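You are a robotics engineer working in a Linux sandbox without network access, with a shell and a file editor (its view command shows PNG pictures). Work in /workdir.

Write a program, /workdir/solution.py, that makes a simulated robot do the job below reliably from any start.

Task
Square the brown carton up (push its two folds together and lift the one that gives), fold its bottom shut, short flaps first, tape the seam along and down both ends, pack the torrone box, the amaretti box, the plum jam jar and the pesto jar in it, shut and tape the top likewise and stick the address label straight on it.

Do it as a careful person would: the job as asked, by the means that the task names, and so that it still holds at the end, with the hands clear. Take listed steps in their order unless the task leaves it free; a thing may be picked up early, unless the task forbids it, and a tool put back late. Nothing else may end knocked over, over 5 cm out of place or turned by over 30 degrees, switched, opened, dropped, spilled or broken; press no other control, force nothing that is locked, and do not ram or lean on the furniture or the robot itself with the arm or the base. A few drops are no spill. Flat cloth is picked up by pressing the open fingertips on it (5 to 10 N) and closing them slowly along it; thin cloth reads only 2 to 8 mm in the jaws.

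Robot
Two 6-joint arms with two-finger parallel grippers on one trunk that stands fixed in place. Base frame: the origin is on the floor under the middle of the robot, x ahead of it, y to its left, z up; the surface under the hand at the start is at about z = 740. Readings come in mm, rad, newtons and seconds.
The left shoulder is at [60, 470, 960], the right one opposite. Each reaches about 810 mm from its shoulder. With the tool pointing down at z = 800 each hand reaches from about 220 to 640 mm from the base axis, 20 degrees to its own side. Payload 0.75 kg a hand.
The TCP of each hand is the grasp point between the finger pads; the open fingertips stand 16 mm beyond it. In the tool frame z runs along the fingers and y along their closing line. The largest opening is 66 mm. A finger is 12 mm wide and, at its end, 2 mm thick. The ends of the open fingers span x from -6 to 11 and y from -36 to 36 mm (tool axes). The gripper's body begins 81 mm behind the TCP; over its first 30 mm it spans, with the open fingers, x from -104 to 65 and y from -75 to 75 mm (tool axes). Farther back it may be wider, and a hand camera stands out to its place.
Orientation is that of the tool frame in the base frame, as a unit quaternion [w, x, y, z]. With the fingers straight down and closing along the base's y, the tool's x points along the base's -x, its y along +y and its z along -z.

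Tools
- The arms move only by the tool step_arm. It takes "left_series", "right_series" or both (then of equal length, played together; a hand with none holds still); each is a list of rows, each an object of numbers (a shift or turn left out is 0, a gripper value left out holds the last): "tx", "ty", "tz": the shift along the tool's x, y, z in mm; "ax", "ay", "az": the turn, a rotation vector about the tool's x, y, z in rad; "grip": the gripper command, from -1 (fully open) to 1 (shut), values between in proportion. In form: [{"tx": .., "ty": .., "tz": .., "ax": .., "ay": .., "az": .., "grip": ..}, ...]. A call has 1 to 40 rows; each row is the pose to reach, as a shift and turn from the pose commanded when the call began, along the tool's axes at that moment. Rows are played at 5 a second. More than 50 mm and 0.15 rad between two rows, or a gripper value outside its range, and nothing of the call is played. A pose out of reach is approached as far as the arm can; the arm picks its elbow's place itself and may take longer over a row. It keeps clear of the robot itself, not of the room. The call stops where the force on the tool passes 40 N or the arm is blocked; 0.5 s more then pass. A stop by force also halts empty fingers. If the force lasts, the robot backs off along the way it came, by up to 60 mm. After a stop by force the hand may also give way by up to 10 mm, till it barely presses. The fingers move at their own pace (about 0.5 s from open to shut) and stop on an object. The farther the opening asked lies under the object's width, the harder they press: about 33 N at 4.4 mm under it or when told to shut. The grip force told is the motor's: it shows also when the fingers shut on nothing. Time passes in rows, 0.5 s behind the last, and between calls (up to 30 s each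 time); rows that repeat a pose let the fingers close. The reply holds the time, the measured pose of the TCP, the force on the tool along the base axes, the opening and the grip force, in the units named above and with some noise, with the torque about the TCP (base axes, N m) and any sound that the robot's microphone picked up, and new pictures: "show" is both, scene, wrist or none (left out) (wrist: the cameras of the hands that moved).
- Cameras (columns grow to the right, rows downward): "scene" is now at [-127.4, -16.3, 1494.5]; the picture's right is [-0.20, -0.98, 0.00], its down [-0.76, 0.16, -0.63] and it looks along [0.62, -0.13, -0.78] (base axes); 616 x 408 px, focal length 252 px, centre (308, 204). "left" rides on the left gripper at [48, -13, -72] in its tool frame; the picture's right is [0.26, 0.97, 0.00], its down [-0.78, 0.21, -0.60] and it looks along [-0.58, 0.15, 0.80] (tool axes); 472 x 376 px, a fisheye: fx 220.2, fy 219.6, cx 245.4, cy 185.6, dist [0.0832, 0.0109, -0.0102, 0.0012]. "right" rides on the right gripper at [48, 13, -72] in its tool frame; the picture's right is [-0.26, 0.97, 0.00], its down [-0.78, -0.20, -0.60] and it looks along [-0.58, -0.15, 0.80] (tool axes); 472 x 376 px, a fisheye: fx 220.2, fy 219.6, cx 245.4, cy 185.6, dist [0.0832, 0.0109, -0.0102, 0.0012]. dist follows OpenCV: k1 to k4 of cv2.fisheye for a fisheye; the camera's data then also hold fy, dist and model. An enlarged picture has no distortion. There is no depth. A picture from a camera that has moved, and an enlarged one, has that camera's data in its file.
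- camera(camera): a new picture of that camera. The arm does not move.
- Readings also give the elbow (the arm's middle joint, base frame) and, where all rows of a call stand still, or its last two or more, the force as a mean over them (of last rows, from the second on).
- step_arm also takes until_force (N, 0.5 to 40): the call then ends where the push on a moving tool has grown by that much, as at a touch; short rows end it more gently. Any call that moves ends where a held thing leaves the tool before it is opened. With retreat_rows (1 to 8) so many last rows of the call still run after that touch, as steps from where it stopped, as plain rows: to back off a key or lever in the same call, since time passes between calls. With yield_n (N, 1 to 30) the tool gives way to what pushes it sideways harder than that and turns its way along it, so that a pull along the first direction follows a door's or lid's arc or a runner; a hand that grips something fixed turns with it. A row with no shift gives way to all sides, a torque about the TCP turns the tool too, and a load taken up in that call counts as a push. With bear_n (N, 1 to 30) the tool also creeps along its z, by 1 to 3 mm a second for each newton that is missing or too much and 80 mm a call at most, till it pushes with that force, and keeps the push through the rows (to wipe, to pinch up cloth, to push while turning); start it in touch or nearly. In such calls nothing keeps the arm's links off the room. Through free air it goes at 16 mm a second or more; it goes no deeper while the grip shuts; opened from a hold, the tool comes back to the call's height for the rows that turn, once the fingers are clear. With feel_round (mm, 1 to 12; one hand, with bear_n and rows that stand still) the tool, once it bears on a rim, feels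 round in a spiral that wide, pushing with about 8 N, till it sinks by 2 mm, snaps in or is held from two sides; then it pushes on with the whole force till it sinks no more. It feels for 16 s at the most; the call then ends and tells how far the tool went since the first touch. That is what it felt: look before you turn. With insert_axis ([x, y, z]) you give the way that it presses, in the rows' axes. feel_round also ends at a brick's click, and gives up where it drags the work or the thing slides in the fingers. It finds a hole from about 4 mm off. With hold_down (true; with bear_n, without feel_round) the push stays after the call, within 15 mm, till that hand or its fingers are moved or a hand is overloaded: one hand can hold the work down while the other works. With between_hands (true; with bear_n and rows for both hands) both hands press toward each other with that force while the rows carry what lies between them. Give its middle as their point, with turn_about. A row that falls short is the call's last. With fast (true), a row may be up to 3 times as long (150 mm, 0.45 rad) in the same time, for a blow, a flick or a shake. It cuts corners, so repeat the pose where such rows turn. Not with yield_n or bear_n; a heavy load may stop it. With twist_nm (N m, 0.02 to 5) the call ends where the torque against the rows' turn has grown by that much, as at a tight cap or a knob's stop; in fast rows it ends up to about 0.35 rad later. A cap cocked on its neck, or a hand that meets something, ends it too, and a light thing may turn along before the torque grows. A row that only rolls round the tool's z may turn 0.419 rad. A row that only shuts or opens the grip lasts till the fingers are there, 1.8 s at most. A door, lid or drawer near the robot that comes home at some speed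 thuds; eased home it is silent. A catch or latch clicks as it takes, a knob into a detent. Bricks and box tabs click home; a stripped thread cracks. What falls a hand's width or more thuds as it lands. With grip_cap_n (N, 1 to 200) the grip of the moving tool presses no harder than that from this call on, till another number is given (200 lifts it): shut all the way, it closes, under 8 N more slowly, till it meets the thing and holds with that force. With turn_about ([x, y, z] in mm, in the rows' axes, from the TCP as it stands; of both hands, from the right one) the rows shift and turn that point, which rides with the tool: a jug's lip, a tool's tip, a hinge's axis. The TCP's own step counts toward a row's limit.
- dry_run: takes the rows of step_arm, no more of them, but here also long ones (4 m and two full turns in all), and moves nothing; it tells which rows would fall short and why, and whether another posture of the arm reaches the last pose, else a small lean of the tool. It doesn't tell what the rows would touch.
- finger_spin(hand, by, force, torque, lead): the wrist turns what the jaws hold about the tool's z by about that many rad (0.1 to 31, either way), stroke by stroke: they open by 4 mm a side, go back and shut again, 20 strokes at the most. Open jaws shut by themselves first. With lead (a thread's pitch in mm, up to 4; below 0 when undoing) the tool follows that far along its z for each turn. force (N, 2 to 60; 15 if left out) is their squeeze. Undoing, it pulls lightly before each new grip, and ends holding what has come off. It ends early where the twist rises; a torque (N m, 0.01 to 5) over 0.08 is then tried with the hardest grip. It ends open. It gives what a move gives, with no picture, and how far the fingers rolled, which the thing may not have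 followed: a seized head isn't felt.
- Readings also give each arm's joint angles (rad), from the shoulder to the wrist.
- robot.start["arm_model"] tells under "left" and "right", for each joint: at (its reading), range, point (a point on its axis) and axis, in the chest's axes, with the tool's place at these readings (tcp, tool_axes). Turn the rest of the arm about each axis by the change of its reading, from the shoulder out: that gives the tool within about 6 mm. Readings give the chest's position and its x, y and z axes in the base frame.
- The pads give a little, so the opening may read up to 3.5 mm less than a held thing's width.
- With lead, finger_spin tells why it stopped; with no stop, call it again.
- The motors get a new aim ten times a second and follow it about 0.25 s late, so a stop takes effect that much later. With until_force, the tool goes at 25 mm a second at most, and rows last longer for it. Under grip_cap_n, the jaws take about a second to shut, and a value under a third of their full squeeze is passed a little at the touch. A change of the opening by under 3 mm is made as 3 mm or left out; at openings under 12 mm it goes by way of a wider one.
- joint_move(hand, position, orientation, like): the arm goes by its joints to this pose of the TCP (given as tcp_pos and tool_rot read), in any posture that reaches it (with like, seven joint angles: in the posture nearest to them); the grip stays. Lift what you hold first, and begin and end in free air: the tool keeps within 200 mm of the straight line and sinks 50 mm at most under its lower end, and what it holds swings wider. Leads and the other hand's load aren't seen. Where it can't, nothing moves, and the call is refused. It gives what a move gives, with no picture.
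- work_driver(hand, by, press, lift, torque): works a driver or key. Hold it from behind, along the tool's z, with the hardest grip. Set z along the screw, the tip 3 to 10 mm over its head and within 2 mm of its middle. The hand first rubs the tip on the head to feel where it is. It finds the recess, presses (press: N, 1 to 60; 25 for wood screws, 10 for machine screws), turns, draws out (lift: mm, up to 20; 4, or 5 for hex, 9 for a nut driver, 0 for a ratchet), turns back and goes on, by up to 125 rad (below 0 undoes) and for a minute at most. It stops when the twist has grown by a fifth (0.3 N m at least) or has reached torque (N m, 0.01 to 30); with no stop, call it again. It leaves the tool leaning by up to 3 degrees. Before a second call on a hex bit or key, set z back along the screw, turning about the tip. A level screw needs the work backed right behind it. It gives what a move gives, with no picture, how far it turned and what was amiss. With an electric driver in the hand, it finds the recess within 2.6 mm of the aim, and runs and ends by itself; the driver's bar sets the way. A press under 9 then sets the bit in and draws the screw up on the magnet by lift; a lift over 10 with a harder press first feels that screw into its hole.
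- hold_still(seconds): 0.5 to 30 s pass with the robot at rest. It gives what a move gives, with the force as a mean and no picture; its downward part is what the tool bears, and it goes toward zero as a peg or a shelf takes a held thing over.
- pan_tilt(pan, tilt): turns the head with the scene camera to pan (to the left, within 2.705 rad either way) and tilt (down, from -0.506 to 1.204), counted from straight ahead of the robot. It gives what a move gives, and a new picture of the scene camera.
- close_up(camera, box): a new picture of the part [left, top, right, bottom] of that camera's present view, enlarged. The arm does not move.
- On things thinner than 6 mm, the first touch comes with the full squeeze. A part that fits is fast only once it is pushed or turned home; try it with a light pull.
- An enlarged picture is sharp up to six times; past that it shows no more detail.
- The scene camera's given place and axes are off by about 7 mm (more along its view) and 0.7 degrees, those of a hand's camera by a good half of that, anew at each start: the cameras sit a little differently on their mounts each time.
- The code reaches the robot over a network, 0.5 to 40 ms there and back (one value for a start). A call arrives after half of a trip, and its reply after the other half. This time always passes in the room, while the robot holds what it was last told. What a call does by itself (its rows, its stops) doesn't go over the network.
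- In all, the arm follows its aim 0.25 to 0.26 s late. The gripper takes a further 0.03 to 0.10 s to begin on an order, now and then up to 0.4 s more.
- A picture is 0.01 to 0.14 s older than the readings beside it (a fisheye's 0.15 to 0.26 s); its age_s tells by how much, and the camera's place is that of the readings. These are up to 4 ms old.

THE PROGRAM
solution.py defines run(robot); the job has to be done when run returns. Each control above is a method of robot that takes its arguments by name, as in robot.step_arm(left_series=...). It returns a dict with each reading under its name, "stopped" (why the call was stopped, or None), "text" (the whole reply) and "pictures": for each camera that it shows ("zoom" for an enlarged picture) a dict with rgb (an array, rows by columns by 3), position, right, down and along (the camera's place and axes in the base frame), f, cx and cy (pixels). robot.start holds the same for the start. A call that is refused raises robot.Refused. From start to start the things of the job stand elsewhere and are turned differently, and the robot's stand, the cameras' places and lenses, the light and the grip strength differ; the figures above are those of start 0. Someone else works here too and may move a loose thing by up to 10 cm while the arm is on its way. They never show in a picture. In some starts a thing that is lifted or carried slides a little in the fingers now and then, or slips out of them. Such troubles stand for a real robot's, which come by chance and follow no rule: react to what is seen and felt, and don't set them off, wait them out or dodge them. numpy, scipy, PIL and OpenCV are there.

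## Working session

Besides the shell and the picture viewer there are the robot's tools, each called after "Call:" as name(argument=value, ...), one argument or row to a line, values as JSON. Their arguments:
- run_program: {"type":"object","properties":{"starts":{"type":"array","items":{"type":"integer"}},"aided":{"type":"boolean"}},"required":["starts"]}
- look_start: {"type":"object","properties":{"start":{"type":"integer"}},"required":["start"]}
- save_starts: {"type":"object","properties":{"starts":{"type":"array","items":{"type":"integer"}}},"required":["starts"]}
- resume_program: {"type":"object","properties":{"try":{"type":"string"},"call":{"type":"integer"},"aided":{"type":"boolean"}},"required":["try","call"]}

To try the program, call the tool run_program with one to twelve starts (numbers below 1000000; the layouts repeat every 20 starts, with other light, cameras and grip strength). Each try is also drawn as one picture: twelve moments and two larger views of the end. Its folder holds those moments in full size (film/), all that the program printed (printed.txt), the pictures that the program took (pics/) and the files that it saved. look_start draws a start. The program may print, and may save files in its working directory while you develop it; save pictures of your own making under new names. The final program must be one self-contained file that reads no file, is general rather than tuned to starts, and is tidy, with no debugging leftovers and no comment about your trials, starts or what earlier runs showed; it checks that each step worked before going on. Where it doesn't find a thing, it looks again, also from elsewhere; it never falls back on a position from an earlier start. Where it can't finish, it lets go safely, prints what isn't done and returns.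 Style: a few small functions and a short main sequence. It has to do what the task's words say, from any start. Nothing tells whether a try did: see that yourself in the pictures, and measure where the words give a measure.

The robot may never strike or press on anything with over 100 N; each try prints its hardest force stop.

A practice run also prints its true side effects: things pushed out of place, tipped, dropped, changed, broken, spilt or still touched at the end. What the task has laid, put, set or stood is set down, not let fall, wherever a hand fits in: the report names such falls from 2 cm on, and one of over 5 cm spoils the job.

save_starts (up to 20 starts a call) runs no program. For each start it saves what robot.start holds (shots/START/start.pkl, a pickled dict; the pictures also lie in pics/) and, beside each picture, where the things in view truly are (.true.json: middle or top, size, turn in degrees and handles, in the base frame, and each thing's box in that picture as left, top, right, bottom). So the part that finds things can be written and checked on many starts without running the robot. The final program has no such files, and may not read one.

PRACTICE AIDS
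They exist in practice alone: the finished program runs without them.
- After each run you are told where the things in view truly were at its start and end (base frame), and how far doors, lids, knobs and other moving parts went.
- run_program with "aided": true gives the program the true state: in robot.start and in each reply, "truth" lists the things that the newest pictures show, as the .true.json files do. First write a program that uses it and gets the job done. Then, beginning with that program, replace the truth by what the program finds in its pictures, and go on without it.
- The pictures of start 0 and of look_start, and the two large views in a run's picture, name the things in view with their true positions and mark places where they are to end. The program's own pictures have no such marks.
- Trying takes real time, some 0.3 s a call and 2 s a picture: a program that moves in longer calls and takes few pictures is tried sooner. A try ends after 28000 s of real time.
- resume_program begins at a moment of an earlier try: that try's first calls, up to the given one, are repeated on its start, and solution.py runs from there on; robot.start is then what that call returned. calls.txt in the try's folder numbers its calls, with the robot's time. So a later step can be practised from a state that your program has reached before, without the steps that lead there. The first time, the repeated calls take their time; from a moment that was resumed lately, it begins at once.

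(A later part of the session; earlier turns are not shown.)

```bash
cd /workdir && cat src/p7.py
```

```text
# ---------------------------------------------------------------------------------------------- making up the carton

def haul(rig, hand_at, goal):
    """Slides the carton to the goal with hands that press on it."""
    way = [blend(rig.carton.pose, goal, share) for share in span(0, 1, 0.25)]
    rig.play(rig.both(lambda side: [hand_at(place, side) for place in way]), speed=70, turn=20, touch=True)
    rig.carton.put(goal)


def near_enough(pose, goal, shift=12, turn=4):
    return distance(pose, goal) < shift and abs(wrapped(yaw_of(pose) - yaw_of(goal))) < turn


def at_fold(pose, side, y, z, lean=None):
    """A hand with the edges of its fingertips at this point of the lying carton, leaning away from it."""
    return pose @ at(-5, y, z) @ rx(lean or (-30 if side > 0 else 35)) @ SIDEWAYS @ at(-5 * side)


def on_flat(place, side, z=0.0):
    """A hand that presses on the flat carton near one of its folds."""
    return at(*apply(place, (0, 165 * side - 80, z + 7.5 - side))) @ rz(15) @ rx(-35 * side) @ rz(-90 * side) @ DOWN


def slide_flat(rig):
    """Slides the flat carton to where there is room to open it."""
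    carton, goal = rig.carton, rig.opening_place
    rig.grip(rig.arms, 0)
    for _ in range(4):
        rig.find(carton)
        if near_enough(carton.pose, goal):
            return
        rig.travel(rig.both(lambda side: [on_flat(carton.pose, side, 60), on_flat(carton.pose, side), on_flat(goal, side)]))
        if rig.find(carton) < 15:
            rig.reach(rig.both(lambda side: [on_flat(carton.pose, side, 16)]))
            rig.play(rig.both(lambda side: [on_flat(carton.pose, side)]), speed=30, touch=True)
            haul(rig, on_flat, goal)
            lag = at(*np.mean([(arm.aim - arm.pose)[:2, 3] for arm in rig.arms], 0))
            rig.play({arm: [lag @ arm.aim] for arm in rig.arms}, speed=50, touch=True)
            rig.play({arm: [at(z=5) @ arm.pose, at(y=70 * arm.side, z=60) @ arm.pose] for arm in rig.arms})
    raise Trouble('the flat carton does not slide into place')


def pop_open(rig):
    """Pushes the two folds together and lifts the right one till the walls stand upright."""
    carton, left, right = rig.carton, rig.left, rig.right

    def arc(angle, radius=156):
        return at_fold(pose, -1, -111 - radius * np.cos(np.radians(angle)), 3.5 + radius * np.sin(np.radians(angle)))

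    def beside(z):
        return rig.both(lambda side: [at_fold(pose, side, 124 if side > 0 else -285, z)])

    def gives(z):
        rig.reach({left: beside(8)[left], right: beside(16)[right]})
        rig.reach({right: beside(z)[right]}, speed=20)
        rig.play({left: [at_fold(carton.pose, 1, 110, 4)], right: [at_fold(pose, -1, -265, z)]}, speed=20, touch=True)
        rig.play({right: [at_fold(pose, -1, *point) for point in ((-261, 20), (-255, 35), (-245, 55), (-235, 75))]},
                 speed=25, touch=True)
        if apply(inv(pose) @ right.pose, (-5, 0, 0))[1] < -244:
            return True
        rig.play({left: beside(8)[left], right: beside(60)[right]})
        return False

    slide_flat(rig)
    pose = carton.pose
    rig.grip(rig.arms, 56)
    rig.travel({left: beside(70)[left] + beside(5)[left], right: beside(70)[right] + [arc(0), arc(90)]})
    check(rig.find(carton) < 15, 'the carton was moved')
    pose = carton.pose
    rig.reach(beside(25))
    rig.play(beside(1), speed=30, touch=True)
    pose = at(z=right.pose[2, 3] - beside(5.5)[right][0][2, 3]) @ pose
    carton.stance = 'lying'
    check(any(map(gives, (7, 9, 5.5, 11))), 'the right fold does not give')
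    rig.play({left: [at_fold(carton.pose, 1, 117, 5)], right: [arc(35)]}, speed=50, touch=True)
    rig.play({right: [arc(angle) for angle in span(45, 88, 9)]}, speed=50, touch=True)
    rig.wait(6)
    rig.play({right: [arc(angle) for angle in (78, 68, 58)] + [arc(45, 165), arc(30, 200)]}, speed=80)
    rig.play({left: [at_fold(pose, 1, 130, 15), at_fold(pose, 1, 190, 90)], right: [arc(28, 215), arc(35, 260)]})


def astride_corner(pose, angle, press):
    """A hand with one finger on the right wall, which stands at this angle, and the other pressing on the top."""
    lean, tilt = min(45, 90 - angle / 2), np.radians(angle)
    z = 7 + WIDTH * np.sin(tilt) - 36 * np.sin(np.radians(lean))
    y = -LENGTH / 2 - CARD / np.sin(tilt) - (z - CARD) / np.tan(tilt)
    return pose @ at(0, y, z - press) @ rx(lean) @ DOWN @ at(y=18)


def overbend(rig):
    """Bends the walls well past upright, so that they spring back no farther than that."""
    carton, left, right = rig.carton, rig.left, rig.right

    def stop(y, z):
        return at_fold(carton.pose, 1, y, z, -39)

    def sweep_over(first, last):
        return [astride_corner(carton.pose, angle, np.interp(angle, (75, 95, 115, 140), (-3, 12, 11, 4)))
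                for angle in span(first, last, 8)]

    def beside(gap):
        return astride_corner(carton.pose, carton.x[3], -3) @ at(z=-gap) @ at(y=-4)

    rig.grip([left], 56)
    rig.grip([right], 36)
    rig.travel({left: [stop(180, 80), stop(117, 5)], right: [beside(90), *sweep_over(carton.x[3], 140)]})
    check(rig.find(carton) < 15, 'the carton was moved')
    rig.reach({left: [stop(126, 12)], right: [beside(35)]})
    rig.play({left: [stop(115, 4)], right: [beside(0)]}, speed=40, touch=True)
    rig.play({right: sweep_over(carton.x[3], 99)}, speed=50, touch=True)
    rig.wait(8)
    rig.play({left: [stop(140, 18), stop(300, 170)]})
    rig.play({right: sweep_over(105, 140)}, speed=40, touch=True)
    rig.wait(6)
    rig.play({right: [astride_corner(carton.pose, angle, press) for angle, press in ((125, 0), (110, -6), (95, -45))]},
             speed=50)
    rig.play({right: [at(y=-170) @ right.pose]})


def square_up(rig):
    carton = rig.carton
    rig.find(carton)
    if carton.x[3] < 12:
        carton.stance, carton.x[3] = 'flat', 2
        pop_open(rig)
        rig.find(carton)
    check(carton.x[3] > 12, 'the carton stays flat')
    if carton.x[3] < 68:
        overbend(rig)
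        rig.find(carton)
    check(carton.x[3] > 68, 'the walls fall back')


def clasp(axis, side, gap):
    """A level hand that presses on an end wall of the carton."""
    return axis @ axes((1, 0, 0), (0, 0, side), (0, -side, 0), (0, side * gap, 0))


def rolling(start, goal, angle, side):
    """The way of a hand that helps to lift the carton by its axis, roll it away from the robot and set it down."""
    up, over = (at(z=TABLE + 195 - axis[2, 3]) @ axis for axis in (start, goal))
    carry = [start, *(up @ ry(turn) for turn in span(0, angle, 45)), over @ ry(angle), goal @ ry(angle)]
    return ([at(z=70) @ clasp(start, side, 175), clasp(start, side, 145)], [clasp(axis, side, 107) for axis in carry],
            [clasp(carry[-1], side, 145), at(z=70) @ clasp(carry[-1], side, 175)])


def roll_over(rig, start_of, goal, angle, width):
    rig.grip(rig.arms, width)
    rig.travel(rig.both(lambda side: sum(rolling(start_of(), goal, angle, side), [])))
    check(rig.find(rig.carton) < 15, 'the carton was moved')
    ways = rig.both(lambda side: rolling(start_of(), goal, angle, side))
    rig.reach({arm: way[0] for arm, way in ways.items()})
    rig.play({arm: way[1][:1] for arm, way in ways.items()}, speed=40, touch=True)
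    check(distance(rig.left.pose, rig.right.pose) > 225, 'the hands do not hold the carton')
    rig.play({arm: way[1][1:] for arm, way in ways.items()}, speed=90, touch=True)
    rig.play({arm: way[2] for arm, way in ways.items()}, speed=90)


def stand_on_head(rig):
    """Stands the opened carton on its top flaps."""
    carton, place = rig.carton, rig.packing_place
    roll_over(rig, lambda: carton.pose @ at(y=-80 * np.cos(np.radians(carton.x[3])), z=110), place @ at(27, 0, 134), 90, 66)
    carton.stance, carton.x[3] = 'inverted', 89
    carton.put(place)
    rig.find(carton)


def turning_goal(rig):
    return rig.packing_place @ at(z=82)


def turn_upright(rig):
    carton = rig.carton
    shift_carton(rig, rig.packing_place)
    roll_over(rig, lambda: carton.pose @ at(z=110), turning_goal(rig), 180, 32)
    carton.stance, carton.x[3:] = 'upright', (180 - carton.x[3], 0, 0, 0, 0)
    carton.put(rig.packing_place)
    rig.find(carton)


def astride_edge(carton, diagonal, place, side, gap=-2, z=0):
    """An open hand astride an upright edge of the standing carton, on one of its diagonals."""
    edge = apply(rz(carton.x[3]), (0, -diagonal * (WIDTH / 2 + CARD), 0)) + (0, LENGTH / 2 + CARD, 0)
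    return (place @ at(*side * edge) @ rz(-45 * diagonal) @ at(0, side * (gap - 29.5), 95 + z) @ rx(-47 * side)
            @ rz(-90 * side) @ DOWN)


def shift_carton(rig, goal):
    """Slides the standing carton to another place, held by two opposite edges; if need be in two stages."""
    carton = rig.carton

    def ways(stage, astride):
        return rig.both(lambda side: [astride(carton.pose, side, 50, 60), astride(carton.pose, side),
                                      astride(stage, side), astride(stage, side, 50, 60)])

    for _ in range(5):
        rig.find(carton)
        if near_enough(carton.pose, goal, 14, 5):
            return
        rig.grip(rig.arms, 66)
        options = ((blend(carton.pose, goal, share), partial(astride_edge, carton, diagonal))
                   for share in (1, 0.5, 0.25) for diagonal in (1, -1))
        stage, astride = next((option for option in options if rig.room(ways(*option), carton) > -5), (None, None))
        check(astride, 'the hands cannot get hold of the carton')
        rig.travel(ways(stage, astride))
        if rig.find(carton) < 15:
            rig.reach(rig.both(lambda side: [astride(carton.pose, side, 25)]))
            rig.play(rig.both(lambda side: [astride(carton.pose, side)]), speed=40, touch=True)
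            haul(rig, astride, stage)
            rig.play(rig.both(lambda side: [astride(stage, side, 25), astride(stage, side, 50, 60)]), speed=90)
    raise Trouble('the carton does not slide into place')


def at_flap(carton, wall, angle, radius, off, turn):
    """A hand turned so, its tip this far off the outside of a flap; beside the edge of one that stands outward."""
    _, height, frame = carton.walls(carton.x)[wall]
    edge = frame @ at(z=height) @ rx(-angle) @ at(z=FLAP) @ rx(min(angle, 0) if off > 0 else 0)
    return at(*apply(edge, (0, -off, radius - FLAP))) @ rz(carton.x[2]) @ turn @ DOWN


def astride_short(carton, side, angle, off):
    """An open hand astride an end wall, with its inner finger on the short flap."""
    lean = np.interp(angle, (0, 90, 135, 160), (32, 25, 22, 12))
    return at_flap(carton, LEFT if side > 0 else RIGHT, angle, 46, off, rx(-side * lean)) @ at(y=side * 34)


def at_short(carton, side, angle, off):
    return at_flap(carton, LEFT if side > 0 else RIGHT, angle, 60, off, rx(-side * 12))


def at_long(carton, side, angle, off):
    """The left hand works the near flap and the right hand the far one, so that their pushes cancel."""
    if side > 0:
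        return at_flap(carton, NEAR, angle, 62, off, ry(-19) @ rx(-np.interp(angle, (-20, 50), (12, 35))))
    return at_flap(carton, FAR, angle, 62, off, ry(4) @ rx(40))


def bend(rig, hand_at, walls, end, off, rest):
    """Bends two opposite flaps together to the angle end, and keeps them there till their creases have set."""
    carton, way = rig.carton, np.sign(off)

    def paths(side):
        begin = way * min(way * carton.x[4:][walls]) - way * 5
        first, last = hand_at(carton, side, begin, off + way * 14), hand_at(carton, side, rest - way * 25, off + way * 10)
        return ([at(y=side * 70, z=65) @ first, at(y=side * 20, z=35) @ first, first],
                [hand_at(carton, side, angle, off) for angle in span(begin, end, 15)],
                [hand_at(carton, side, angle, off + way * 3) for angle in span(end, rest - way * 25, 15)[1:]]
                + [at(z=45) @ last, at(y=side * 130, z=80) @ last])

    rig.travel(rig.both(lambda side: sum(paths(side), [])))
    check(rig.find(carton) < 15, 'the carton was moved')
    ways = rig.both(paths)
    rig.reach({arm: way[0] for arm, way in ways.items()})
    rig.play({arm: way[1] for arm, way in ways.items()}, speed=60, touch=True)
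    rig.wait(13)
    rig.play({arm: way[2] for arm, way in ways.items()}, speed=100)
    carton.x[4:][walls] = rest
    rig.find(carton)


def fold_short_flaps(rig):
    rig.grip(rig.arms, 66)
    bend(rig, astride_short, [LEFT, RIGHT], 166, 2.75, 94)
    check(min(rig.carton.x[4:][[LEFT, RIGHT]]) > 80, 'the short flaps spring back')


def fold_long_flaps(rig):
    rig.grip(rig.arms, 0)
    bend(rig, at_long, [NEAR, FAR], 102, 5, 52)
    check(min(rig.carton.x[4:][[NEAR, FAR]]) > 38, 'the long flaps spring back')


def spread_flaps(rig):
    """Bends the top flaps outward, so that a hand can reach into the carton."""
    rig.grip(rig.arms, 0)
    bend(rig, at_long, [NEAR, FAR], -112, -5, -61)
    bend(rig, at_short, [LEFT, RIGHT], -112, -4, -65)
    check(max(rig.carton.x[4:]) < -40, 'the top flaps do not stay open')
```

```bash
cd /workdir && cat src/p8.py src/p9.py
```

```text
# ------------------------------------------------------------------------------------------------ goods and tools

HOVER = at(z=75)


def surface_points(parts, step=22):
    return np.concatenate([apply(pose, grid(*(span(-size, size, step) for size in half))) for pose, half, _ in parts])


def work_points(rig):
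    """Points that the carton and the hands will pass before the goods are packed."""
    flats = [blend(rig.carton.pose, rig.opening_place, share) for share in span(0, 1, 0.34)]
    room = [block(flat, (-140, 140), (-278, 118), (10, 10)) for flat in flats]
    room.append(block(rig.packing_place, (-155, 155), (-200, 190), (20, 20)))
    hands = []
    for side in (-1, 1):
        hands += [on_flat(flat, side) for flat in flats]
        hands += [at_fold(rig.opening_place, side, 135 if side > 0 else -300, 5)]
        hands += [clasp(axis, side, gap) for gap in (107, 150)
                  for axis in (rig.opening_place @ at(z=110), turning_goal(rig) @ ry(180))]
    return np.concatenate([surface_points(room), *(apply(hand, hand_points(60)) for hand in hands)])


def carrying(rig, thing, grasp, goal):
    """The way of the hand that takes the thing to the goal, as low as the other things allow."""
    start = thing.pose
    own = apply(inv(start), surface_points(thing.solid(thing.x), 28))
    for height in (2, 12) if thing is rig.gun else (14, 50, 78, 95):
        way = [at(z=height) @ blend(start, goal, share) for share in span(0, 1, 0.1)]
        if gaps(np.concatenate([apply(pose, own) for pose in way]), rig.solids(thing)).min() > 8:
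            break
    return [HOVER @ start @ grasp, start @ grasp, way[0] @ grasp, way[-1] @ grasp, at(z=-1.5) @ goal @ grasp,
            HOVER @ goal @ grasp]


def roomiest(rig, arm, paths, *spared):
    """The first path along which the arm has enough room, or else the one with the most; and that room."""
    best = -np.inf, None
    for path in paths:
        best = max(best, (rig.room({arm: path}, *spared), path), key=lambda option: option[0])
        if best[0] > 14:
            break
    return best


def take(rig, arm, thing, path):
    """Takes hold of the thing at the second pose of the path, looking again on the way down from the first."""
    before = thing.pose
    rig.grip([arm], thing.opening)
    rig.travel({arm: path})
    for height, slack in ((35, 12), (0, 6.5)):
        check(rig.look_near(thing, thing.x, arm) and near_enough(thing.pose, before, 15, 10),
              f'the {thing.name} was moved')
        grasp = thing.pose @ inv(before) @ path[1]
        rig.reach({arm: [at(z=height) @ grasp]}, slack, speed=70)
    rig.grip([arm], 0, thing.squeeze)
    check(abs(arm.width + 1 - thing.thickness) < 4.5, f'the {thing.name} is not in the fingers')
    arm.held, arm.grasp, arm.load = thing, grasp, apply(inv(arm.pose), surface_points(thing.solid(thing.x), 40))
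    return grasp


def release(rig, arm, width):
    arm.held, arm.load, arm.mass = None, np.zeros((0, 3)), 0.0
    rig.grip([arm], width)


def carry(rig, arm, thing, path):
    """Takes the thing up and sets it down again at the last pose but one."""
    grasp = take(rig, arm, thing, path)
    arm.mass = 0 if thing is rig.gun else thing.mass
    rig.play({arm: [at(z=path[2][2, 3] - path[1][2, 3]) @ grasp]}, speed=90)
    rig.reach({arm: path[3:-2]}, speed=130)
    rig.reach({arm: [at(z=min(8, path[-3][2, 3] - path[-2][2, 3])) @ path[-2]]}, speed=90)
    rig.play({arm: [path[-2]]}, speed=25, touch=True)
    check(arm.holds, f'the {thing.name} slipped out')
    release(rig, arm, min(66, thing.thickness + 10))
    rig.play({arm: [path[-1]]}, speed=110)


def put_back(rig, arm):
    """Sets what the hand holds down where it was taken up."""
    rise = 175 if rig.carton.stance == 'upright' else max(0, arm.pose[2, 3] - arm.grasp[2, 3])
    above = at(z=rise) @ arm.grasp
    rig.play({arm: [at(z=above[2, 3] - arm.pose[2, 3]) @ arm.pose, above, at(z=8) @ arm.grasp]}, speed=110)
    rig.play({arm: [at(z=-1.5) @ arm.grasp]}, speed=25, touch=True)
    release(rig, arm, 66)


def move_to(rig, arm, thing, goals):
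    """Moves the thing to the first of the goals that the hand can take it to."""
    for goal in goals:
        room, path = roomiest(rig, arm, (carrying(rig, thing, grasp, goal) for grasp in thing.grasps(False)), thing)
        if room > -5:
            carry(rig, arm, thing, path)
            thing.put(goal)
            check(rig.look_near(thing, thing.x, arm), f'the {thing.name} is not where it was set down')
            return
    raise Trouble(f'the {thing.name} cannot be moved out of the way')


def grasping_room(rig, arm, thing, pose):
    return roomiest(rig, arm, ([HOVER @ pose @ grasp, pose @ grasp] for grasp in thing.grasps(False)), thing)[0]


def draw_out(rig, arm, thing):
    """Where there is no room for the fingers beside a thing, slides it clear with the fingertips on its top."""
    def clear(goal):
        parts = thing.solid(np.r_[goal[:2, 3], thing.x[2]])
        return gaps(surface_points(parts), rig.solids(thing)).min() > 6 and grasping_room(rig, arm, thing, goal) > 14

    def path(turn):
        tips = at(z=thing.size[2]) @ rz(turn) @ DOWN
        start, end = thing.pose @ tips, goal @ tips
        return [HOVER @ start, at(z=10) @ start, at(z=-6) @ start, at(z=-6) @ end, HOVER @ end]

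    if grasping_room(rig, arm, thing, thing.pose) > 4:
        return
    goals = (thing.pose @ rz(turn) @ at(y=shift) @ rz(-turn) for shift in (35, 50, 70) for turn in (0, 180, 45, 135, -45, -135))
    goal = next(filter(clear, goals), None)
    check(goal is not None, f'there is no room for the fingers beside the {thing.name}')
    rig.grip([arm], 0.3 * thing.size[0])
    way = roomiest(rig, arm, map(path, (90, -90)), thing)[1]
    rig.travel({arm: way})
    rig.reach({arm: way[1:2]})
    rig.play({arm: way[2:4]}, speed=30, touch=True)
    rig.play({arm: way[4:]})
    thing.put(goal)
    check(rig.look_near(thing, thing.x, arm), f'the {thing.name} did not slide along')


def waits_well(rig, arm, thing, x, busy, margin):
    """Whether the thing would be on the table there, out of the way and easy to take up."""
    parts, (near, right, left) = thing.solid(x), rig.edges
    points = corners(parts)
    pickups = [gun_pickup(rig, x + (margin, 0, -margin / 3))] if thing is rig.gun else [
        [at(z=175) @ spot(*x) @ grasp, spot(*x) @ grasp] for grasp in thing.grasps(True)]
    return (points[:, 0].min() > near - 20 + margin and right + margin < points[:, 1].min()
            and points[:, 1].max() < left - 1.5 * margin and gaps(busy, parts).min() > margin
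            and gaps(surface_points(parts), rig.solids(thing)).min() > 2 * margin
            and any(rig.room({arm: path}, thing) > margin for path in pickups))


def set_aside(rig, thing):
    """Moves a thing out of the way of the work, if it lies there."""
    arm, busy = rig.right if thing is rig.gun else rig.left, work_points(rig)
    rig.find(thing)
    if waits_well(rig, arm, thing, thing.x, busy, 6):
        return
    if thing is rig.gun:
        places = sorted(grid(span(430, 550, 30), span(-860, -520, 20), (0, 15)), key=lambda x: norm(x - thing.x))
    else:
        draw_out(rig, arm, thing)
        places = sorted(grid(span(250, 580, 15), span(190, 460, 15), [0] if isinstance(thing, Jar) else (0, 90)),
                        key=lambda x: -x[1] - 0.3 * x[0])
    move_to(rig, arm, thing, (spot(*x) for x in places if waits_well(rig, arm, thing, x, busy, 14)))


def make_room(rig):
    for thing in (rig.gun, *sorted(rig.goods, key=lambda thing: (isinstance(thing, Jar), thing.x[0]))):
        set_aside(rig, thing)


def pack(rig, thing, place):
    """Sets the thing down at a place in the carton; the fingers close along the seam."""
    arm, carton = rig.left, rig.carton

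    def path(grasp, turn):
        hand = at(z=grasp[2, 3]) @ rz(turn) @ DOWN
        start, entry, goal = thing.pose @ grasp, carton.pose @ at(y=90, z=172) @ hand, carton.pose @ place @ hand
        return [HOVER @ start, start, at(z=172) @ start, entry, at(z=118) @ goal, at(z=-1.5) @ goal, at(z=118) @ goal]

    rig.find(thing)
    rig.find(carton)
    room, way = roomiest(rig, arm, (path(*choice) for choice in product(thing.grasps(True), (0, 180))), thing, carton)
    check(room > -8, f'the hand cannot take the {thing.name} into the carton')
    carry(rig, arm, thing, way)
    thing.x = None
    rig.play({arm: [way[3], at(y=140) @ way[3]]})


def push_along(rig, start, end):
    """Pushes a packed box toward the left end with the shut fingers."""
    arm, way = rig.left, [rig.carton.pose @ at(y=y, z=z) @ DOWN for y, z in ((start, 175), (start, 29), (end, 29))]
    rig.grip([arm], 0)
    rig.travel({arm: way})
    rig.reach({arm: way[:2]}, speed=120)
    rig.play({arm: way[2:]}, speed=40, touch=True)
    rig.play({arm: [at(y=-10) @ way[2], way[0], at(y=150) @ way[0]]})


# ------------------------------------------------------------------------------------------------ tape and label

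UPRIGHT_GUN = axes((0, 0, -1), (0, -1, 0), (-1, 0, 0))
DROOP, HANG = 44, 68


def lid_of(carton, place=None):
    """The middle of the shut carton's upper face."""
    return (carton.pose if place is None else place) @ inv(carton.pose) @ carton.middle(carton.x) @ at(z=LONG_WALL + CARD / 2)


def gun_in_hand(droop):
    return inv(rx(180)) @ ry(droop) @ inv(HANDLE)


def rolled(lid, y, z, lean):
    """The gun with its roller at this point over the seam, and its handle leaning ahead."""
    return lid @ at(0, y, z) @ rx(-lean) @ UPRIGHT_GUN


def tape_stroke(lid):
    """The gun's poses, leg by leg. The roller hops over the carton's edges, on which it would catch."""
    end = LENGTH / 2 + CARD
    legs = {'come': [(-end - 70, 30, -55), (-end - 35, -46, -62)],
            'up': [(-end + 3, -48, -62), (-end + 3, -28, -70), (-end + 3, -4, -70)],
            'onto': [(-end - 16, -2, -68), (-end - 12, 22, -45), (-end + 11, 26, -3)],
            'half': [(-end + 11, 3, -3), (-15, 3, 0)],
            'along': [(end - 11, 3, 5)],
            'over': [(end - 6, 24, 25), (end + 18, 20, 50), (end + 22, -6, 66)],
            'down': [(end - 3, -6, 66), (end - 3, -52, 66)],
            'cut': [(end + 2, -52, 40)],
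            'leave': [(end + 45, -45, 40), (end + 45, 50, 30)],
            'back': [(end - 30, 60, 10), (-end - 70, 60, -20)]}
    return {name: [rolled(lid, *point) for point in leg] for name, leg in legs.items()}


def holding_flaps(lid, z):
    return lid @ at(0, 80, z) @ rx(-38) @ rz(-90) @ DOWN


def holding_side(lid, z):
    return lid @ at(64, 85, z) @ ry(38) @ rx(-34) @ DOWN


def gun_rise(gun, first, last):
    """The way of the hand while the gun tips over its nose: upright till the gun droops enough, then tipping too."""
    nose, grip = at(10, 0, -29), inv(gun.in_hand)
    point, droop = at(*grip[:3, 3]), np.degrees(np.arcsin(gun.in_hand[2, 0]))
    return [gun.frame(gun.x) @ at(-4 * max(0, angle - droop)) @ nose @ ry(angle) @ inv(nose)
            @ point @ ry(max(0, droop - angle)) @ inv(point) @ grip for angle in span(first, last, 8)]


def gun_swing(gun, yaw):
    """The way of the hand that turns the hanging gun round, from its yaw on the table to that at the carton."""
    grip = inv(gun.in_hand)
    return [at(z=25) @ gun_rise(gun, HANG, HANG)[0]] + [
        at(400, -560, TABLE + 225) @ rz(gun.x[2] + share * (yaw + 180 - gun.x[2])) @ ry(HANG + 12 * share)
        @ at(*-grip[:3, 3]) @ grip for share in span(0.2, 1, 0.2)]


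def load_gun(rig, in_hand):
    rig.gun.in_hand, rig.right.mass = in_hand, rig.gun.mass
    rig.right.load = surface_points(Gun.red_parts(in_hand) + Gun.dull_parts(in_hand), 55)


def gun_pickup(rig, x):
    """The way of the hand that takes the gun up from this place and turns it round."""
    gun = Gun()
    gun.x, gun.in_hand = x, gun_in_hand(DROOP)
    rise = gun_rise(gun, 0, HANG)
    return [HOVER @ rise[0], *rise, *gun_swing(gun, yaw_of(rig.taping_place))]


def take_gun(rig, onward):
    """Tips the gun up in a loose grip, then grips hard and lifts it hanging, so that its weight cannot turn it."""
    arm, gun = rig.right, rig.gun
    rig.find(gun)
    if rig.room({arm: gun_pickup(rig, gun.x)}, gun) < 0:
        set_aside(rig, gun)
    gun.in_hand = gun_in_hand(DROOP)
    take(rig, arm, gun, gun_pickup(rig, gun.x) + onward()[arm])
    rig.grip([arm], 0, 9)
    rig.play({arm: gun_rise(gun, 8, DROOP)}, speed=60, touch=True)
    rig.grip([arm], 0)
    rig.play({arm: gun_rise(gun, DROOP, HANG)}, speed=60, turn=20, touch=True)
    load_gun(rig, gun.in_hand)
    rig.play({arm: gun_swing(gun, rig.carton.x[2]) + onward()[arm][:1]}, speed=110, turn=30)


def measure_gun(rig):
    """Finds how the gun sits in the hand."""
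    arm, gun = rig.right, rig.gun

    def in_hand(x):
        return gun.in_hand @ HANDLE @ at(*x[:3]) @ turned(*x[3:]) @ inv(HANDLE)

    check(arm.holds, 'the tape gun slipped out')
    pictures = [rig.hand_view(arm), rig.zoom(corners(Gun.red_parts(arm.pose @ gun.in_hand)), 40)]
    gun.in_hand = gun_in_hand(sweep(pictures[0], lambda x: Gun.red_parts(arm.pose @ gun_in_hand(x[2])),
                                    span(20, 68, 3), np.zeros((1, 2)), gun.style)[2])
    for _ in range(2):
        x, share = fit(lambda x: Gun.red_parts(arm.pose @ in_hand(x)), np.zeros(6), vec(4, 1, 4, 1, 5, 2), pictures,
                       gun.style, arm.parts()[:-3] + Gun.dull_parts(arm.pose @ gun.in_hand), (10, 6, 3, 2))
        load_gun(rig, in_hand(x))
    check(share > 0.4, 'the tape gun is not as it should be in the hand')


def clear_gun(rig):
    """Takes the gun from anywhere at the carton up and back to its right end."""
    arm, in_hand, lid = rig.right, rig.gun.in_hand, lid_of(rig.carton)
    drawn = arm.pose @ in_hand @ at(-35)
    y = apply(inv(lid) @ drawn, (0, 0, 0))[1]
    way = [drawn, rolled(lid, np.clip(y, -190, 165), 50, np.clip(y / 5, -30, 30)), *tape_stroke(lid)['back'][-1:]]
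    rig.play({arm: [pose @ inv(in_hand) for pose in way]}, speed=90)


def lay_gun_down(rig):
    arm, gun = rig.right, rig.gun
    rig.play({arm: gun_swing(gun, rig.carton.x[2])[::-1]}, speed=110, turn=30)
    rig.play({arm: gun_rise(gun, HANG, 0) + [at(z=-2) @ gun_rise(gun, 0, 0)[0]]}, speed=50, turn=20, touch=True)
    release(rig, arm, gun.opening)
    rig.play({arm: [HOVER @ arm.aim]}, speed=110)
    rig.rest(arm)


def tape_seam(rig):
    """Runs the gun up the right end, along the seam and down the left end, while the left hand holds the carton."""
    carton, left, right = rig.carton, rig.left, rig.right

    def stroke(*legs):
        poses = tape_stroke(lid_of(carton))
        return {right: [pose @ inv(rig.gun.in_hand) for leg in legs or poses for pose in poses[leg]]}

    def roll(*legs):
        rig.play(stroke(*legs), speed=30, turn=20, touch=True)

    carton.x[4:][[NEAR, FAR]] = 50
    shift_carton(rig, rig.taping_place)
    take_gun(rig, stroke)
    measure_gun(rig)
    rig.grip([left], 66)
    rig.travel({left: [holding_flaps(lid_of(carton), z) for z in (95, -16)]})
    check(rig.find(carton) < 15, 'the carton was moved')
    rig.reach({left: [holding_flaps(lid_of(carton), 70)]})
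    rig.play({left: [holding_flaps(lid_of(carton), -16)]}, speed=50, touch=True)
    carton.x[4:] = 90
    rig.find(carton)
    check(min(carton.x[4:]) > 82, 'the flaps are not shut')
    lid = lid_of(carton)
    rig.reach(stroke('come'))
    roll('up')
    rig.reach(stroke('onto'), speed=50, turn=25)
    measure_gun(rig)
    roll('half')
    rig.play({left: [holding_flaps(lid, 35)]})
    rig.grip([left], 0)
    rig.reach({left: [holding_side(lid, 25)]})
    rig.play({left: [holding_side(lid, -18)]}, speed=50, touch=True)
    roll('along')
    rig.reach(stroke('over'), speed=50, turn=25)
    measure_gun(rig)
    roll('down', 'cut')
    rig.play(stroke('leave'), speed=90)
    rig.play({left: [holding_side(lid, 25), at(40, 120, 90) @ holding_side(lid, 25)]})
    rig.rest(left)
    rig.play(stroke('back'), speed=110)
    measure_gun(rig)
    lay_gun_down(rig)


def pinching(pose, pitch):
    """A hand that points along the pose's x axis, this much downward, with one finger above the other."""
    return pose @ ry(pitch) @ axes((0, -1, 0), (0, 0, -1), (1, 0, 0))


def take_label(rig):
    arm, label = rig.left, rig.label

    def way(*points):
        return [pinching(label.pose @ at(x - 41, 0, LABEL_HEIGHT + z), 12) for x, z in points]

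    rig.find(label)
    rig.grip([arm], 24)
    rig.travel({arm: way((-32, 110), (-30, 0), (0, 0), (0, 25), (-30, 160))})
    check(rig.find(label) < 15, 'the label was moved')
    rig.reach({arm: way((-30, 0))})
    rig.reach({arm: way((0, 0))}, speed=50)
    rig.grip([arm], 0)
    rig.play({arm: way((0, 25), (-30, 160))}, speed=60)


def stick_label(rig):
    """Lays the label on a long flap from its free end on, and presses it down."""
    carton, left, right = rig.carton, rig.left, rig.right

    def laying(*points):
        return [pinching(lid_of(carton) @ at(42, y, z) @ rz(-90), pitch) for y, z, pitch in points]

    def pressing(y, z):
        return lid_of(carton) @ at(42, y, z) @ rx(15) @ SIDEWAYS

    take_label(rig)
    rig.grip([right], 36)
    rig.travel({left: laying((25, 110, 20), (41, 5, 28), (120, 80, 28)),
                right: [pressing(-150, 110), pressing(-45, -6), pressing(45, -6)]})
    rig.find(carton)
    rig.reach({left: laying((25, 75, 20))})
    rig.reach({left: laying((30, 45, 24))}, speed=30)
    rig.reach({left: laying((41, 6, 28))}, speed=30)
    rig.reach({right: [pressing(-40, 20)]})
    rig.play({right: [pressing(-40, -7)]}, speed=40, touch=True)
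    rig.grip([left], 10)
    rig.play({left: laying((41, 9, 28), (85, 12, 28))}, speed=30)
    rig.play({left: laying((160, 80, 28))})
    for y in (-18, 4, 26, 48):
        rig.play({right: [at(z=17) @ right.aim, pressing(y, 10), pressing(y, -7)]}, speed=50, touch=True)
    rig.play({right: [pressing(48, 40), pressing(-100, 120)]})
    rig.rest()


def put_gun_back(rig):
    gun, home = rig.gun, rig.gun_home
    if gaps(surface_points(gun.solid(np.r_[home[:2, 3], yaw_of(home)])), rig.carton.solid(rig.carton.x)).min() < 40:
        shift_carton(rig, rig.packing_place)
    rig.find(gun)
    if not near_enough(gun.pose, home, 20, 10):
        move_to(rig, rig.right, gun, (home @ rz(turn) for turn in (0, 8, -8)))
    check(near_enough(gun.pose, home, 25, 15), 'the tape gun is not back in its place')
    rig.rest()


# ---------------------------------------------------------------------------------------------------------- the job

def back_off(rig):
    """Sets down what the hands still hold, and takes them clear of the work."""
    for arm in rig.arms:
        if arm.holds and arm.mass and arm.held is rig.gun:
            clear_gun(rig)
            lay_gun_down(rig)
        elif arm.holds:
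            put_back(rig, arm)
        elif arm.held:
            release(rig, arm, 66)
        ways = ([at(z=up) @ arm.pose @ at(z=-back)] for up, back in ((90, 40), (40, 40), (0, 30), (30, 0)))
        rig.play({arm: next((way for way in ways if arm.follow(way, arm.q) is not None), [arm.pose])}, speed=90)
    rig.rest()


def insist(rig, step, *arguments):
    for _ in range(3):
        try:
            return step(rig, *arguments)
        except Trouble:
            back_off(rig)
    return step(rig, *arguments)


def job(rig):
    """The steps in their order. In the carton the low boxes go to the ends, where the short flaps dip in."""
    torrone, amaretti, plum, pesto = rig.goods
    return [('survey the table', survey),
            ('make room to work', make_room),
            ('slide the flat carton clear', slide_flat),
            ('square the carton up', square_up),
            ('stand it on its head', stand_on_head),
            ('fold the short bottom flaps', fold_short_flaps),
            ('fold the long bottom flaps', fold_long_flaps),
            ('tape the bottom', tape_seam),
            ('turn the carton upright', turn_upright),
            ('spread the top flaps', spread_flaps),
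            ('pack the torrone box', pack, torrone, at(0, -53, 7)),
            ('pack the amaretti box', pack, amaretti, at(0, 50, 7)),
            ('push it to the end', push_along, 8, 48),
            ('pack the plum jam jar', pack, plum, at(38, 9, 3.5)),
            ('pack the pesto jar', pack, pesto, at(-38, 9, 3.5)),
            ('fold the short top flaps', fold_short_flaps),
            ('fold the long top flaps', fold_long_flaps),
            ('tape the top', tape_seam),
            ('stick the label on', stick_label),
            ('put the tape gun back', put_gun_back)]


def run(robot):
    rig = Rig(robot)
    steps = job(rig)
    for done, (_, step, *arguments) in enumerate(steps):
        try:
            insist(rig, step, *arguments)
        except Trouble as trouble:
            print(f'Stopped, as {trouble}. Not done: ' + '; '.join(name for name, *_ in steps[done:]) + '.')
            return
    print('The carton is packed, taped and labelled.')
```

```bash
cd /workdir && cat src/p3.py src/p4.py
```

```text
# -------------------------------------------------------------------------------------------------------- vision

TABLE_COLOUR = vec(120, 148, 168)
Edges = namedtuple('Edges', 'owner local points outward outer')


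class Style(namedtuple('Style', 'inside outside step inner_reach', defaults=(None, 4, 0))):
    """How a thing looks: its colours, those beside it (None: any other), the spacing of points on its outline,
    and within what reach the edges between its own parts are trusted."""

    def around(self, colour):
        return self.outside(colour) if self.outside else anything(colour) & ~self.inside(colour)


def warmth(colour):
    return np.log((colour[..., 0] + 6) / (colour[..., 2] + 6))


def greenness(colour):
    return np.log((colour[..., 1] + 6) / np.sqrt((colour[..., 0] + 6) * (colour[..., 2] + 6)))


def is_table(colour):
    return (np.abs(warmth(colour) + 0.44) < 0.26) & (greenness(colour) > -0.02) & (colour[..., 2] > 60)


def off_table(colour):
    return anything(colour) & ~is_table(colour)


def is_card(colour):
    return (np.abs(warmth(colour) - 0.62) < 0.38) & (greenness(colour) > -0.05) & (colour[..., 0] > 40)


def is_lit_card(colour):
    return is_card(colour) | (warmth(colour) > 0.08) & (colour[..., 0] > 200)


def is_red(colour):
    return (warmth(colour) > 0.45) & (greenness(colour) < -0.2 * warmth(colour))


def is_orange(colour):
    return (warmth(colour) > 0.5) & (np.abs(greenness(colour)) < 0.25 * warmth(colour))


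def is_blue(colour):
    return (warmth(colour) < -0.25) & (greenness(colour) < -0.02) & (colour[..., 2] > 60)


def is_white(colour):
    return (np.abs(warmth(colour) - 0.05) < 0.2) & (colour.min(-1) > 140)


def is_lid(colour):
    return (warmth(colour) > -0.16) & (colour[..., 1] > 70)


def is_metal(colour):
    return is_lid(colour) & ~is_orange(colour)


def is_jar(colour):
    return off_table(colour) & ~is_orange(colour) & ~is_blue(colour)


def anything(colour):
    return np.isfinite(colour[..., 0])


class Picture:
    """A picture with its camera's place; fix corrects the place that the robot told."""

    def __init__(self, data, fix, balance=1.0):
        self.data, self.balance = data, balance
        self.told = axes(data['right'], data['down'], data['along'], data['position'])
        self.pose = fix @ self.told

    @cached_property
    def image(self):
        return cv2.GaussianBlur((self.data['rgb'] * self.balance).astype(np.float32), (0, 0), 0.7)

    @property
    def eye(self):
        return self.pose[:3, 3]

    def pixels(self, points):
        x, y, z = np.moveaxis((points - self.eye) @ self.pose[:3, :3], -1, 0)
        data, scale = self.data, 1 / np.maximum(z, 1e-3)
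        if data.get('model') == 'fisheye':
            radius = np.hypot(x, y) + 1e-9
            angle = np.minimum(np.arctan2(radius, z), 1.5)
            scale = angle * np.polyval([*data['dist'][::-1], 1], angle ** 2) / radius
        return np.stack([data['cx'] + data['f'] * x * scale, data['cy'] + data.get('fy', data['f']) * y * scale], -1)

    def colours(self, points):
        """The colours at which a table of points is seen; NaN outside the picture."""
        pixels = (self.pixels(points) - 0.5).astype(np.float32)
        return cv2.remap(self.image, pixels, None, cv2.INTER_LINEAR, borderValue=(np.nan,) * 3)

    def from_above(self, xs, ys, z=TABLE):
        return self.colours(np.stack(np.broadcast_arrays(xs[:, None], ys, z), -1))


@cache
def prism(sides):
    """Face normals of the prism whose faces lie at distance 1, and its edges with the two faces of each."""
    angles = np.arange(sides) * 2 * np.pi / sides
    normals = np.r_[np.c_[np.cos(angles), np.sin(angles), 0 * angles], [(0, 0, 1), (0, 0, -1)]]
    corners = apply(rz(180 / sides), normals[:sides]) / np.cos(np.pi / sides)
    top, bottom, edges = corners + (0, 0, 1), corners - (0, 0, 1), []
    for i in range(sides):
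        edges += [(top[i - 1], top[i], i, sides), (bottom[i - 1], bottom[i], i, sides + 1),
                  (top[i], bottom[i], i, (i + 1) % sides)]
    return normals, edges


def first_hit(eye, points, parts):
    """Share of the way from the eye to each point at which a part is first met; inf where none is."""
    hit = np.full(len(points), np.inf)
    for pose, half, sides in parts:
        faces = pose[:3, :3] / half @ prism(sides)[0].T
        slope = (points - eye) @ faces + 1e-12
        share = (1 - (eye - pose[:3, 3]) @ faces) / slope
        near, far = np.where(slope < 0, share, 0).max(1), np.where(slope > 0, share, np.inf).min(1)
        hit = np.where(near < far, np.minimum(hit, near), hit)
    return hit


def on_parts(parts, owner, local):
    poses = vec(*(part.pose for part in parts))[owner]
    return np.einsum('nij,nj->ni', poses[:, :3, :3], local) + poses[:, :3, 3]


def outline(parts, eye, step, hidden_by=()):
    """Visible points on the parts' outlines; outer marks those with none of the parts behind them."""
    found = []
    for number, (pose, half, sides) in enumerate(parts):
        normals, edges = prism(sides)
        view = apply(inv(pose), eye)
        facing = normals @ (view / half) > 1
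        for a, b, one, other in edges:
            a, b = a * half, b * half
            if facing[one] != facing[other] and (sides > 4 or norm(b - a) > 6):
                count = 1 + int(norm(b - a) / step)
                out = unit(np.cross(b - a, a - view))
                out = pose[:3, :3] @ out * np.sign(out @ a)
                found += [(number, a + (b - a) * (i + 0.5) / count, out) for i in range(count)]
    owner, local, outward = map(np.array, zip(*found))
    points = on_parts(parts, owner, local)
    hit = first_hit(eye, points + 0.3 * outward, parts)
    outer = np.isinf(hit) & np.isinf(first_hit(eye, points + 5 * outward, parts))
    seen = (hit > 1) & (first_hit(eye, points, hidden_by) > 1)
    return Edges(owner[seen], local[seen], points[seen], outward[seen], outer[seen])


def colour_steps(picture, edges, reach, style):
    """For each edge point the offset in mm and the strength of the sharpest fitting colour step within reach."""
    check(len(edges.points), 'a thing is hidden')
    quarter = np.median(norm(edges.points - picture.eye, axis=1)) / picture.data['f'] / 4
    count = 10 + int(max(6, reach / quarter))
    offsets = np.arange(-count, count + 1) * quarter
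    colours = picture.colours(edges.points[:, None] + offsets[:, None] * edges.outward[:, None])
    within, beyond = colours[:, :-20], colours[:, 20:]
    strength = np.sum((colours[:, 7:-13] - colours[:, 13:-7]) * unit(within - beyond + 1e-3), 2)
    fitting = style.inside(within) & np.where(edges.outer[:, None], style.around(beyond), style.inside(beyond))
    strength = np.where(fitting & np.isfinite(strength), strength, 0)
    return offsets[10:-10][strength.argmax(1)], strength.max(1)


def edge_planes(picture, parts, reach, style, hidden_by=()):
    """The edges found near the parts' outline, each as the normal of a plane through the camera, in its axes."""
    edges = outline(parts, picture.eye, style.step, hidden_by)
    offset, strength = colour_steps(picture, edges, reach, style)
    good = (strength > 4) & (edges.outer | (reach < style.inner_reach))
    rays = edges.points - picture.eye
    normals = edges.outward - rays * (offset / np.sum(rays ** 2, 1))[:, None]
    return edges.owner[good], edges.local[good], normals[good] @ picture.pose[:3, :3]


def plane_misses(pose, parts, owner, local, normals):
    return np.sum((on_parts(parts, owner, local) - pose[:3, 3]) @ pose[:3, :3] * normals, 1)


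def robust_solve(misses, x, prior, spread, scale):
    """A few Gauss-Newton steps in which misses beyond scale count less and less."""
    for _ in range(3):
        now = misses(x)
        slopes = vec(*(misses(x + nudge) - now for nudge in 0.01 * np.eye(len(x)))) / 0.01
        weighted = slopes / (1 + (now / scale) ** 2)
        x = x - np.linalg.solve(weighted @ slopes.T + np.diag(spread ** -2.0),
                                weighted @ now + (x - prior) / spread ** 2)
    return x


def fit(shape, x, spread, pictures, style, hidden_by, reaches=(14, 7, 3.5, 2.5)):
    """Fits shape(x) to the edges in the pictures; returns x and the share of its visible outline that is confirmed."""
    def misses(x):
        parts = shape(x)
        return np.concatenate([plane_misses(picture.pose, parts, *planes) for picture, planes in zip(pictures, found)])

    prior = x
    for reach in reaches:
        found = [edge_planes(picture, shape(x), reach, style, hidden_by) for picture in pictures]
        x = robust_solve(misses, x, prior, spread, reach / 4)
    confirmed, expected = 0, 0
    for picture in pictures:
        edges = outline(shape(x), picture.eye, style.step, hidden_by)
        offset, strength = colour_steps(picture, edges, 4, style)
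        confirmed += np.sum(edges.outer & (strength > 4) & (np.abs(offset) < 2.5))
        expected += np.sum(edges.outer & anything(picture.colours(edges.points[None])[0]))
    return x, confirmed / max(expected, 25)


def sweep(picture, shape, trials, places, style):
    """Tries the shape in each trial state at all these places, and returns the state in which its outline suits best."""
    options = []
    for trial in trials:
        edges = outline(shape(np.r_[places.mean(0), trial]), picture.eye, 2 * style.step)
        points, outward = edges.points[edges.outer], edges.outward[edges.outer] * style.step
        moved = points + np.c_[places - places.mean(0), np.zeros(len(places))][:, None]
        score = np.mean([style.inside(picture.colours(moved - margin * outward))
                         & style.around(picture.colours(moved + margin * outward)) for margin in (0.75, 1.75)], (0, 2))
        options.append((score.max(), np.r_[places[score.argmax()], trial]))
    return max(options, key=lambda option: option[0])[1]


# -------------------------------------------------------------------------------------------------------- things

LENGTH, WIDTH, CARD, FLAP = 230.0, 160.0, 3.5, 81.5
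LONG_WALL, SHORT_WALL = 55.6, 52.0
NEAR, RIGHT, FAR, LEFT = range(4)
HUB, HANDLE = at(-104.5, 59.5), at(-182, 33.5, -6)
LABEL_HEIGHT = 75.0


class Thing:
    """Something on the table. Its state x begins with its place and its yaw.

    solid gives the room that it takes up, visible the parts to look for, screens those that may hide them.
    """
    spread = vec(30, 30, 15)
    enough = 0.4
    x = None

    def first_guess(self):
        return np.zeros(3)

    @property
    def pose(self):
        return spot(*self.x[:3])

    def put(self, pose):
        self.x = np.r_[pose[:2, 3], yaw_of(pose), self.x[3:]]

    @property
    def rough_style(self):
        return self.style

    def variants(self, x):
        return [x[3:]]

    def visible(self, x):
        return self.solid(x)

    def screens(self, x):
        return []

    def likely(self, picture, places):
        return np.full(len(places), True)


class Box(Thing):
    style = Style(off_table, is_table)
    turns = span(-90, 80, 10)
    region = (205, 700), (-220, 560)
    squeeze, opening, mass = 10, 66, 0.1
    grasp_height, grasp_turns = 19, (0, 180)

    def __init__(self, name, colour, size):
        self.name, self.colour, self.size = name, colour, vec(*size)

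    def solid(self, x):
        length, width, height = self.size
        return [block(spot(*x[:3]), (-length / 2, length / 2), (-width / 2, width / 2), (0, height))]

    @property
    def rough_style(self):
        return Style(self.colour)

    @property
    def thickness(self):
        return self.size[1]

    def grasps(self, for_work):
        return [at(z=self.grasp_height) @ rz(turn) @ ry(lean) @ DOWN
                for lean in ([0] if for_work else [0, 25, -25]) for turn in self.grasp_turns]

    def top_colours(self, picture, places):
        points = np.c_[places, np.full(len(places), TABLE + self.size[2])]
        return picture.colours(points[:, None] + grid((-12, 0, 12), (-12, 0, 12), [0]))

    def likely(self, picture, places):
        return self.colour(self.top_colours(picture, places)).mean(1) > 0.3


class Jar(Box):
    spread, turns, rough_style = vec(30, 30, 1e-3), [0], Style(is_jar)
    squeeze, thickness, mass = 15, 50, 0.15
    grasp_height, grasp_turns = 41, span(0, 330, 30)

    def solid(self, x):
        return [disc(spot(*x[:3]), 27, (0, 60))]

    def visible(self, x):
        return [disc(spot(*x[:3]), 23.5, (4, 60))]


class Label(Thing):
    """The label on its feeder; its x axis runs along it, away from the end that stands over the feeder's edge."""
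    name, style = 'label', Style(is_white)
    turns = span(-50, 50, 10)
    region = (400, 720), (-100, 350)

    def solid(self, x):
        return [block(spot(*x[:3]), (-33, 87), (-62, 62), (0, LABEL_HEIGHT))] + self.visible(x)

    def visible(self, x):
        return [block(spot(*x[:3]), (-57, 57), (-38, 38), (LABEL_HEIGHT, LABEL_HEIGHT + 0.2))]


class Leaflet(Thing):
    """The sheet that leans at the back of the table; its place is the middle of its foot."""
    name, style = 'leaflet', Style(is_lid, is_table, 10)
    turns = span(-15, 15, 5)
    region = (480, 840), (-480, 120)
    enough = 0.15

    def solid(self, x):
        return [block(spot(*x[:3]) @ ry(27), (0, 100), (-210, 210), (0, 297))]

    def visible(self, x):
        return [block(spot(*x[:3]) @ ry(27), (0, 2), (-210, 210), (0, 120))]


class Gun(Thing):
    """Its place is that of its hub. Its own frame lies in the roller, x from the handle to the roller, z to the hub."""
    name, style = 'tape gun', Style(is_red, None, 5, 20)
    turns = span(-50, 70, 6)
    region = (320, 700), (-820, -200)
    squeeze, opening, thickness, mass = 200, 45, 22, 0.3

    def frame(self, x):
        return spot(*x[:3]) @ at(z=29) @ inv(HUB)

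    def grasps(self, for_work):
        return [at(z=29) @ inv(HUB) @ HANDLE @ turn for turn in ([rx(180)] if for_work else [DOWN, rx(180)])]

    def solid(self, x):
        return self.dull_parts(self.frame(x)) + self.red_parts(self.frame(x))

    def visible(self, x):
        return self.red_parts(self.frame(x))

    def screens(self, x):
        return self.dull_parts(self.frame(x))

    @staticmethod
    def red_parts(frame):
        return [disc(frame @ HUB, 37, (24, 24.5)), block(frame, (-295, -166), (23, 44), (-18, 18))]

    @staticmethod
    def dull_parts(frame):
        return [disc(frame @ HUB, 54.5, (-25, 23.5)), disc(frame, 12, (-25, 25)),
                block(frame, (-170, 0), (-5, 45), (-29, -25))]


class Carton(Thing):
    """x goes on with the angle of its walls and those of its four upper flaps, counted inward from straight up.

    Lying, its place is the middle of the wall underneath; standing, it is its own middle, with y along the seam.
    """
    name = 'carton'
    turns = span(-48, 48, 6)
    region = (260, 560), (-380, 80)
    enough = 0.45
    stance = 'flat'

    def first_guess(self):
        return vec(0, 0, 0, 2, 0, 0, 0, 0)

    @property
    def style(self):
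        return Style(is_card, is_table, 8, 4) if self.stance in ('flat', 'lying') else Style(is_lit_card, None, 8, 4)

    @property
    def spread(self):
        walls, flaps = {'flat': (1e-3, 1e-3), 'lying': (5, 1e-3)}.get(self.stance, (3, 3))
        return vec(30, 30, 15, walls, *[flaps] * 4)

    def variants(self, x):
        return [np.r_[angle, x[4:]] for angle in span(6, 86, 10)] if self.stance == 'lying' else [x[3:]]

    def middle(self, x):
        if self.stance in ('flat', 'lying'):
            return spot(*x[:3]) @ at(z=CARD) @ rx(-x[3]) @ at(y=-WIDTH / 2) @ rx(x[3]) @ ry(-90)
        return spot(*x[:3]) @ at(z=LONG_WALL + (FLAP if self.stance == 'inverted' else CARD / 2))

    def walls(self, x):
        """For each wall its half length and height, and its frame: x along it, y inward, z up."""
        side = apply(rz(x[3]), (0, -WIDTH / 2, 0))
        corners = [vec(0, end * LENGTH / 2, 0) + way * side for end, way in ((1, -1), (-1, -1), (-1, 1), (1, 1))]
        return [(norm(b - a) / 2, height, self.middle(x) @ at(*(a + b) / 2) @ rz(np.degrees(
            np.arctan2(*(b - a)[1::-1]))) @ at(y=-CARD / 2))
            for (a, b), height in zip(pairwise(corners + corners[:1]), [LONG_WALL, SHORT_WALL] * 2)]

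    def solid(self, x):
        parts, card = [], (-CARD / 2, CARD / 2)
        for (length, height, frame), angle in zip(self.walls(x), x[4:]):
            below = 90 if self.stance == 'upright' else 0
            parts += [block(frame, (-length - 1.5, length + 1.5), card, (-height, height))]
            parts += [block(hinge, (1.5 - length, length - 1.5), card, (0, FLAP)) for hinge in (
                frame @ at(z=height) @ rx(-angle), frame @ ry(180) @ at(z=height) @ rx(-below))]
        return parts
```

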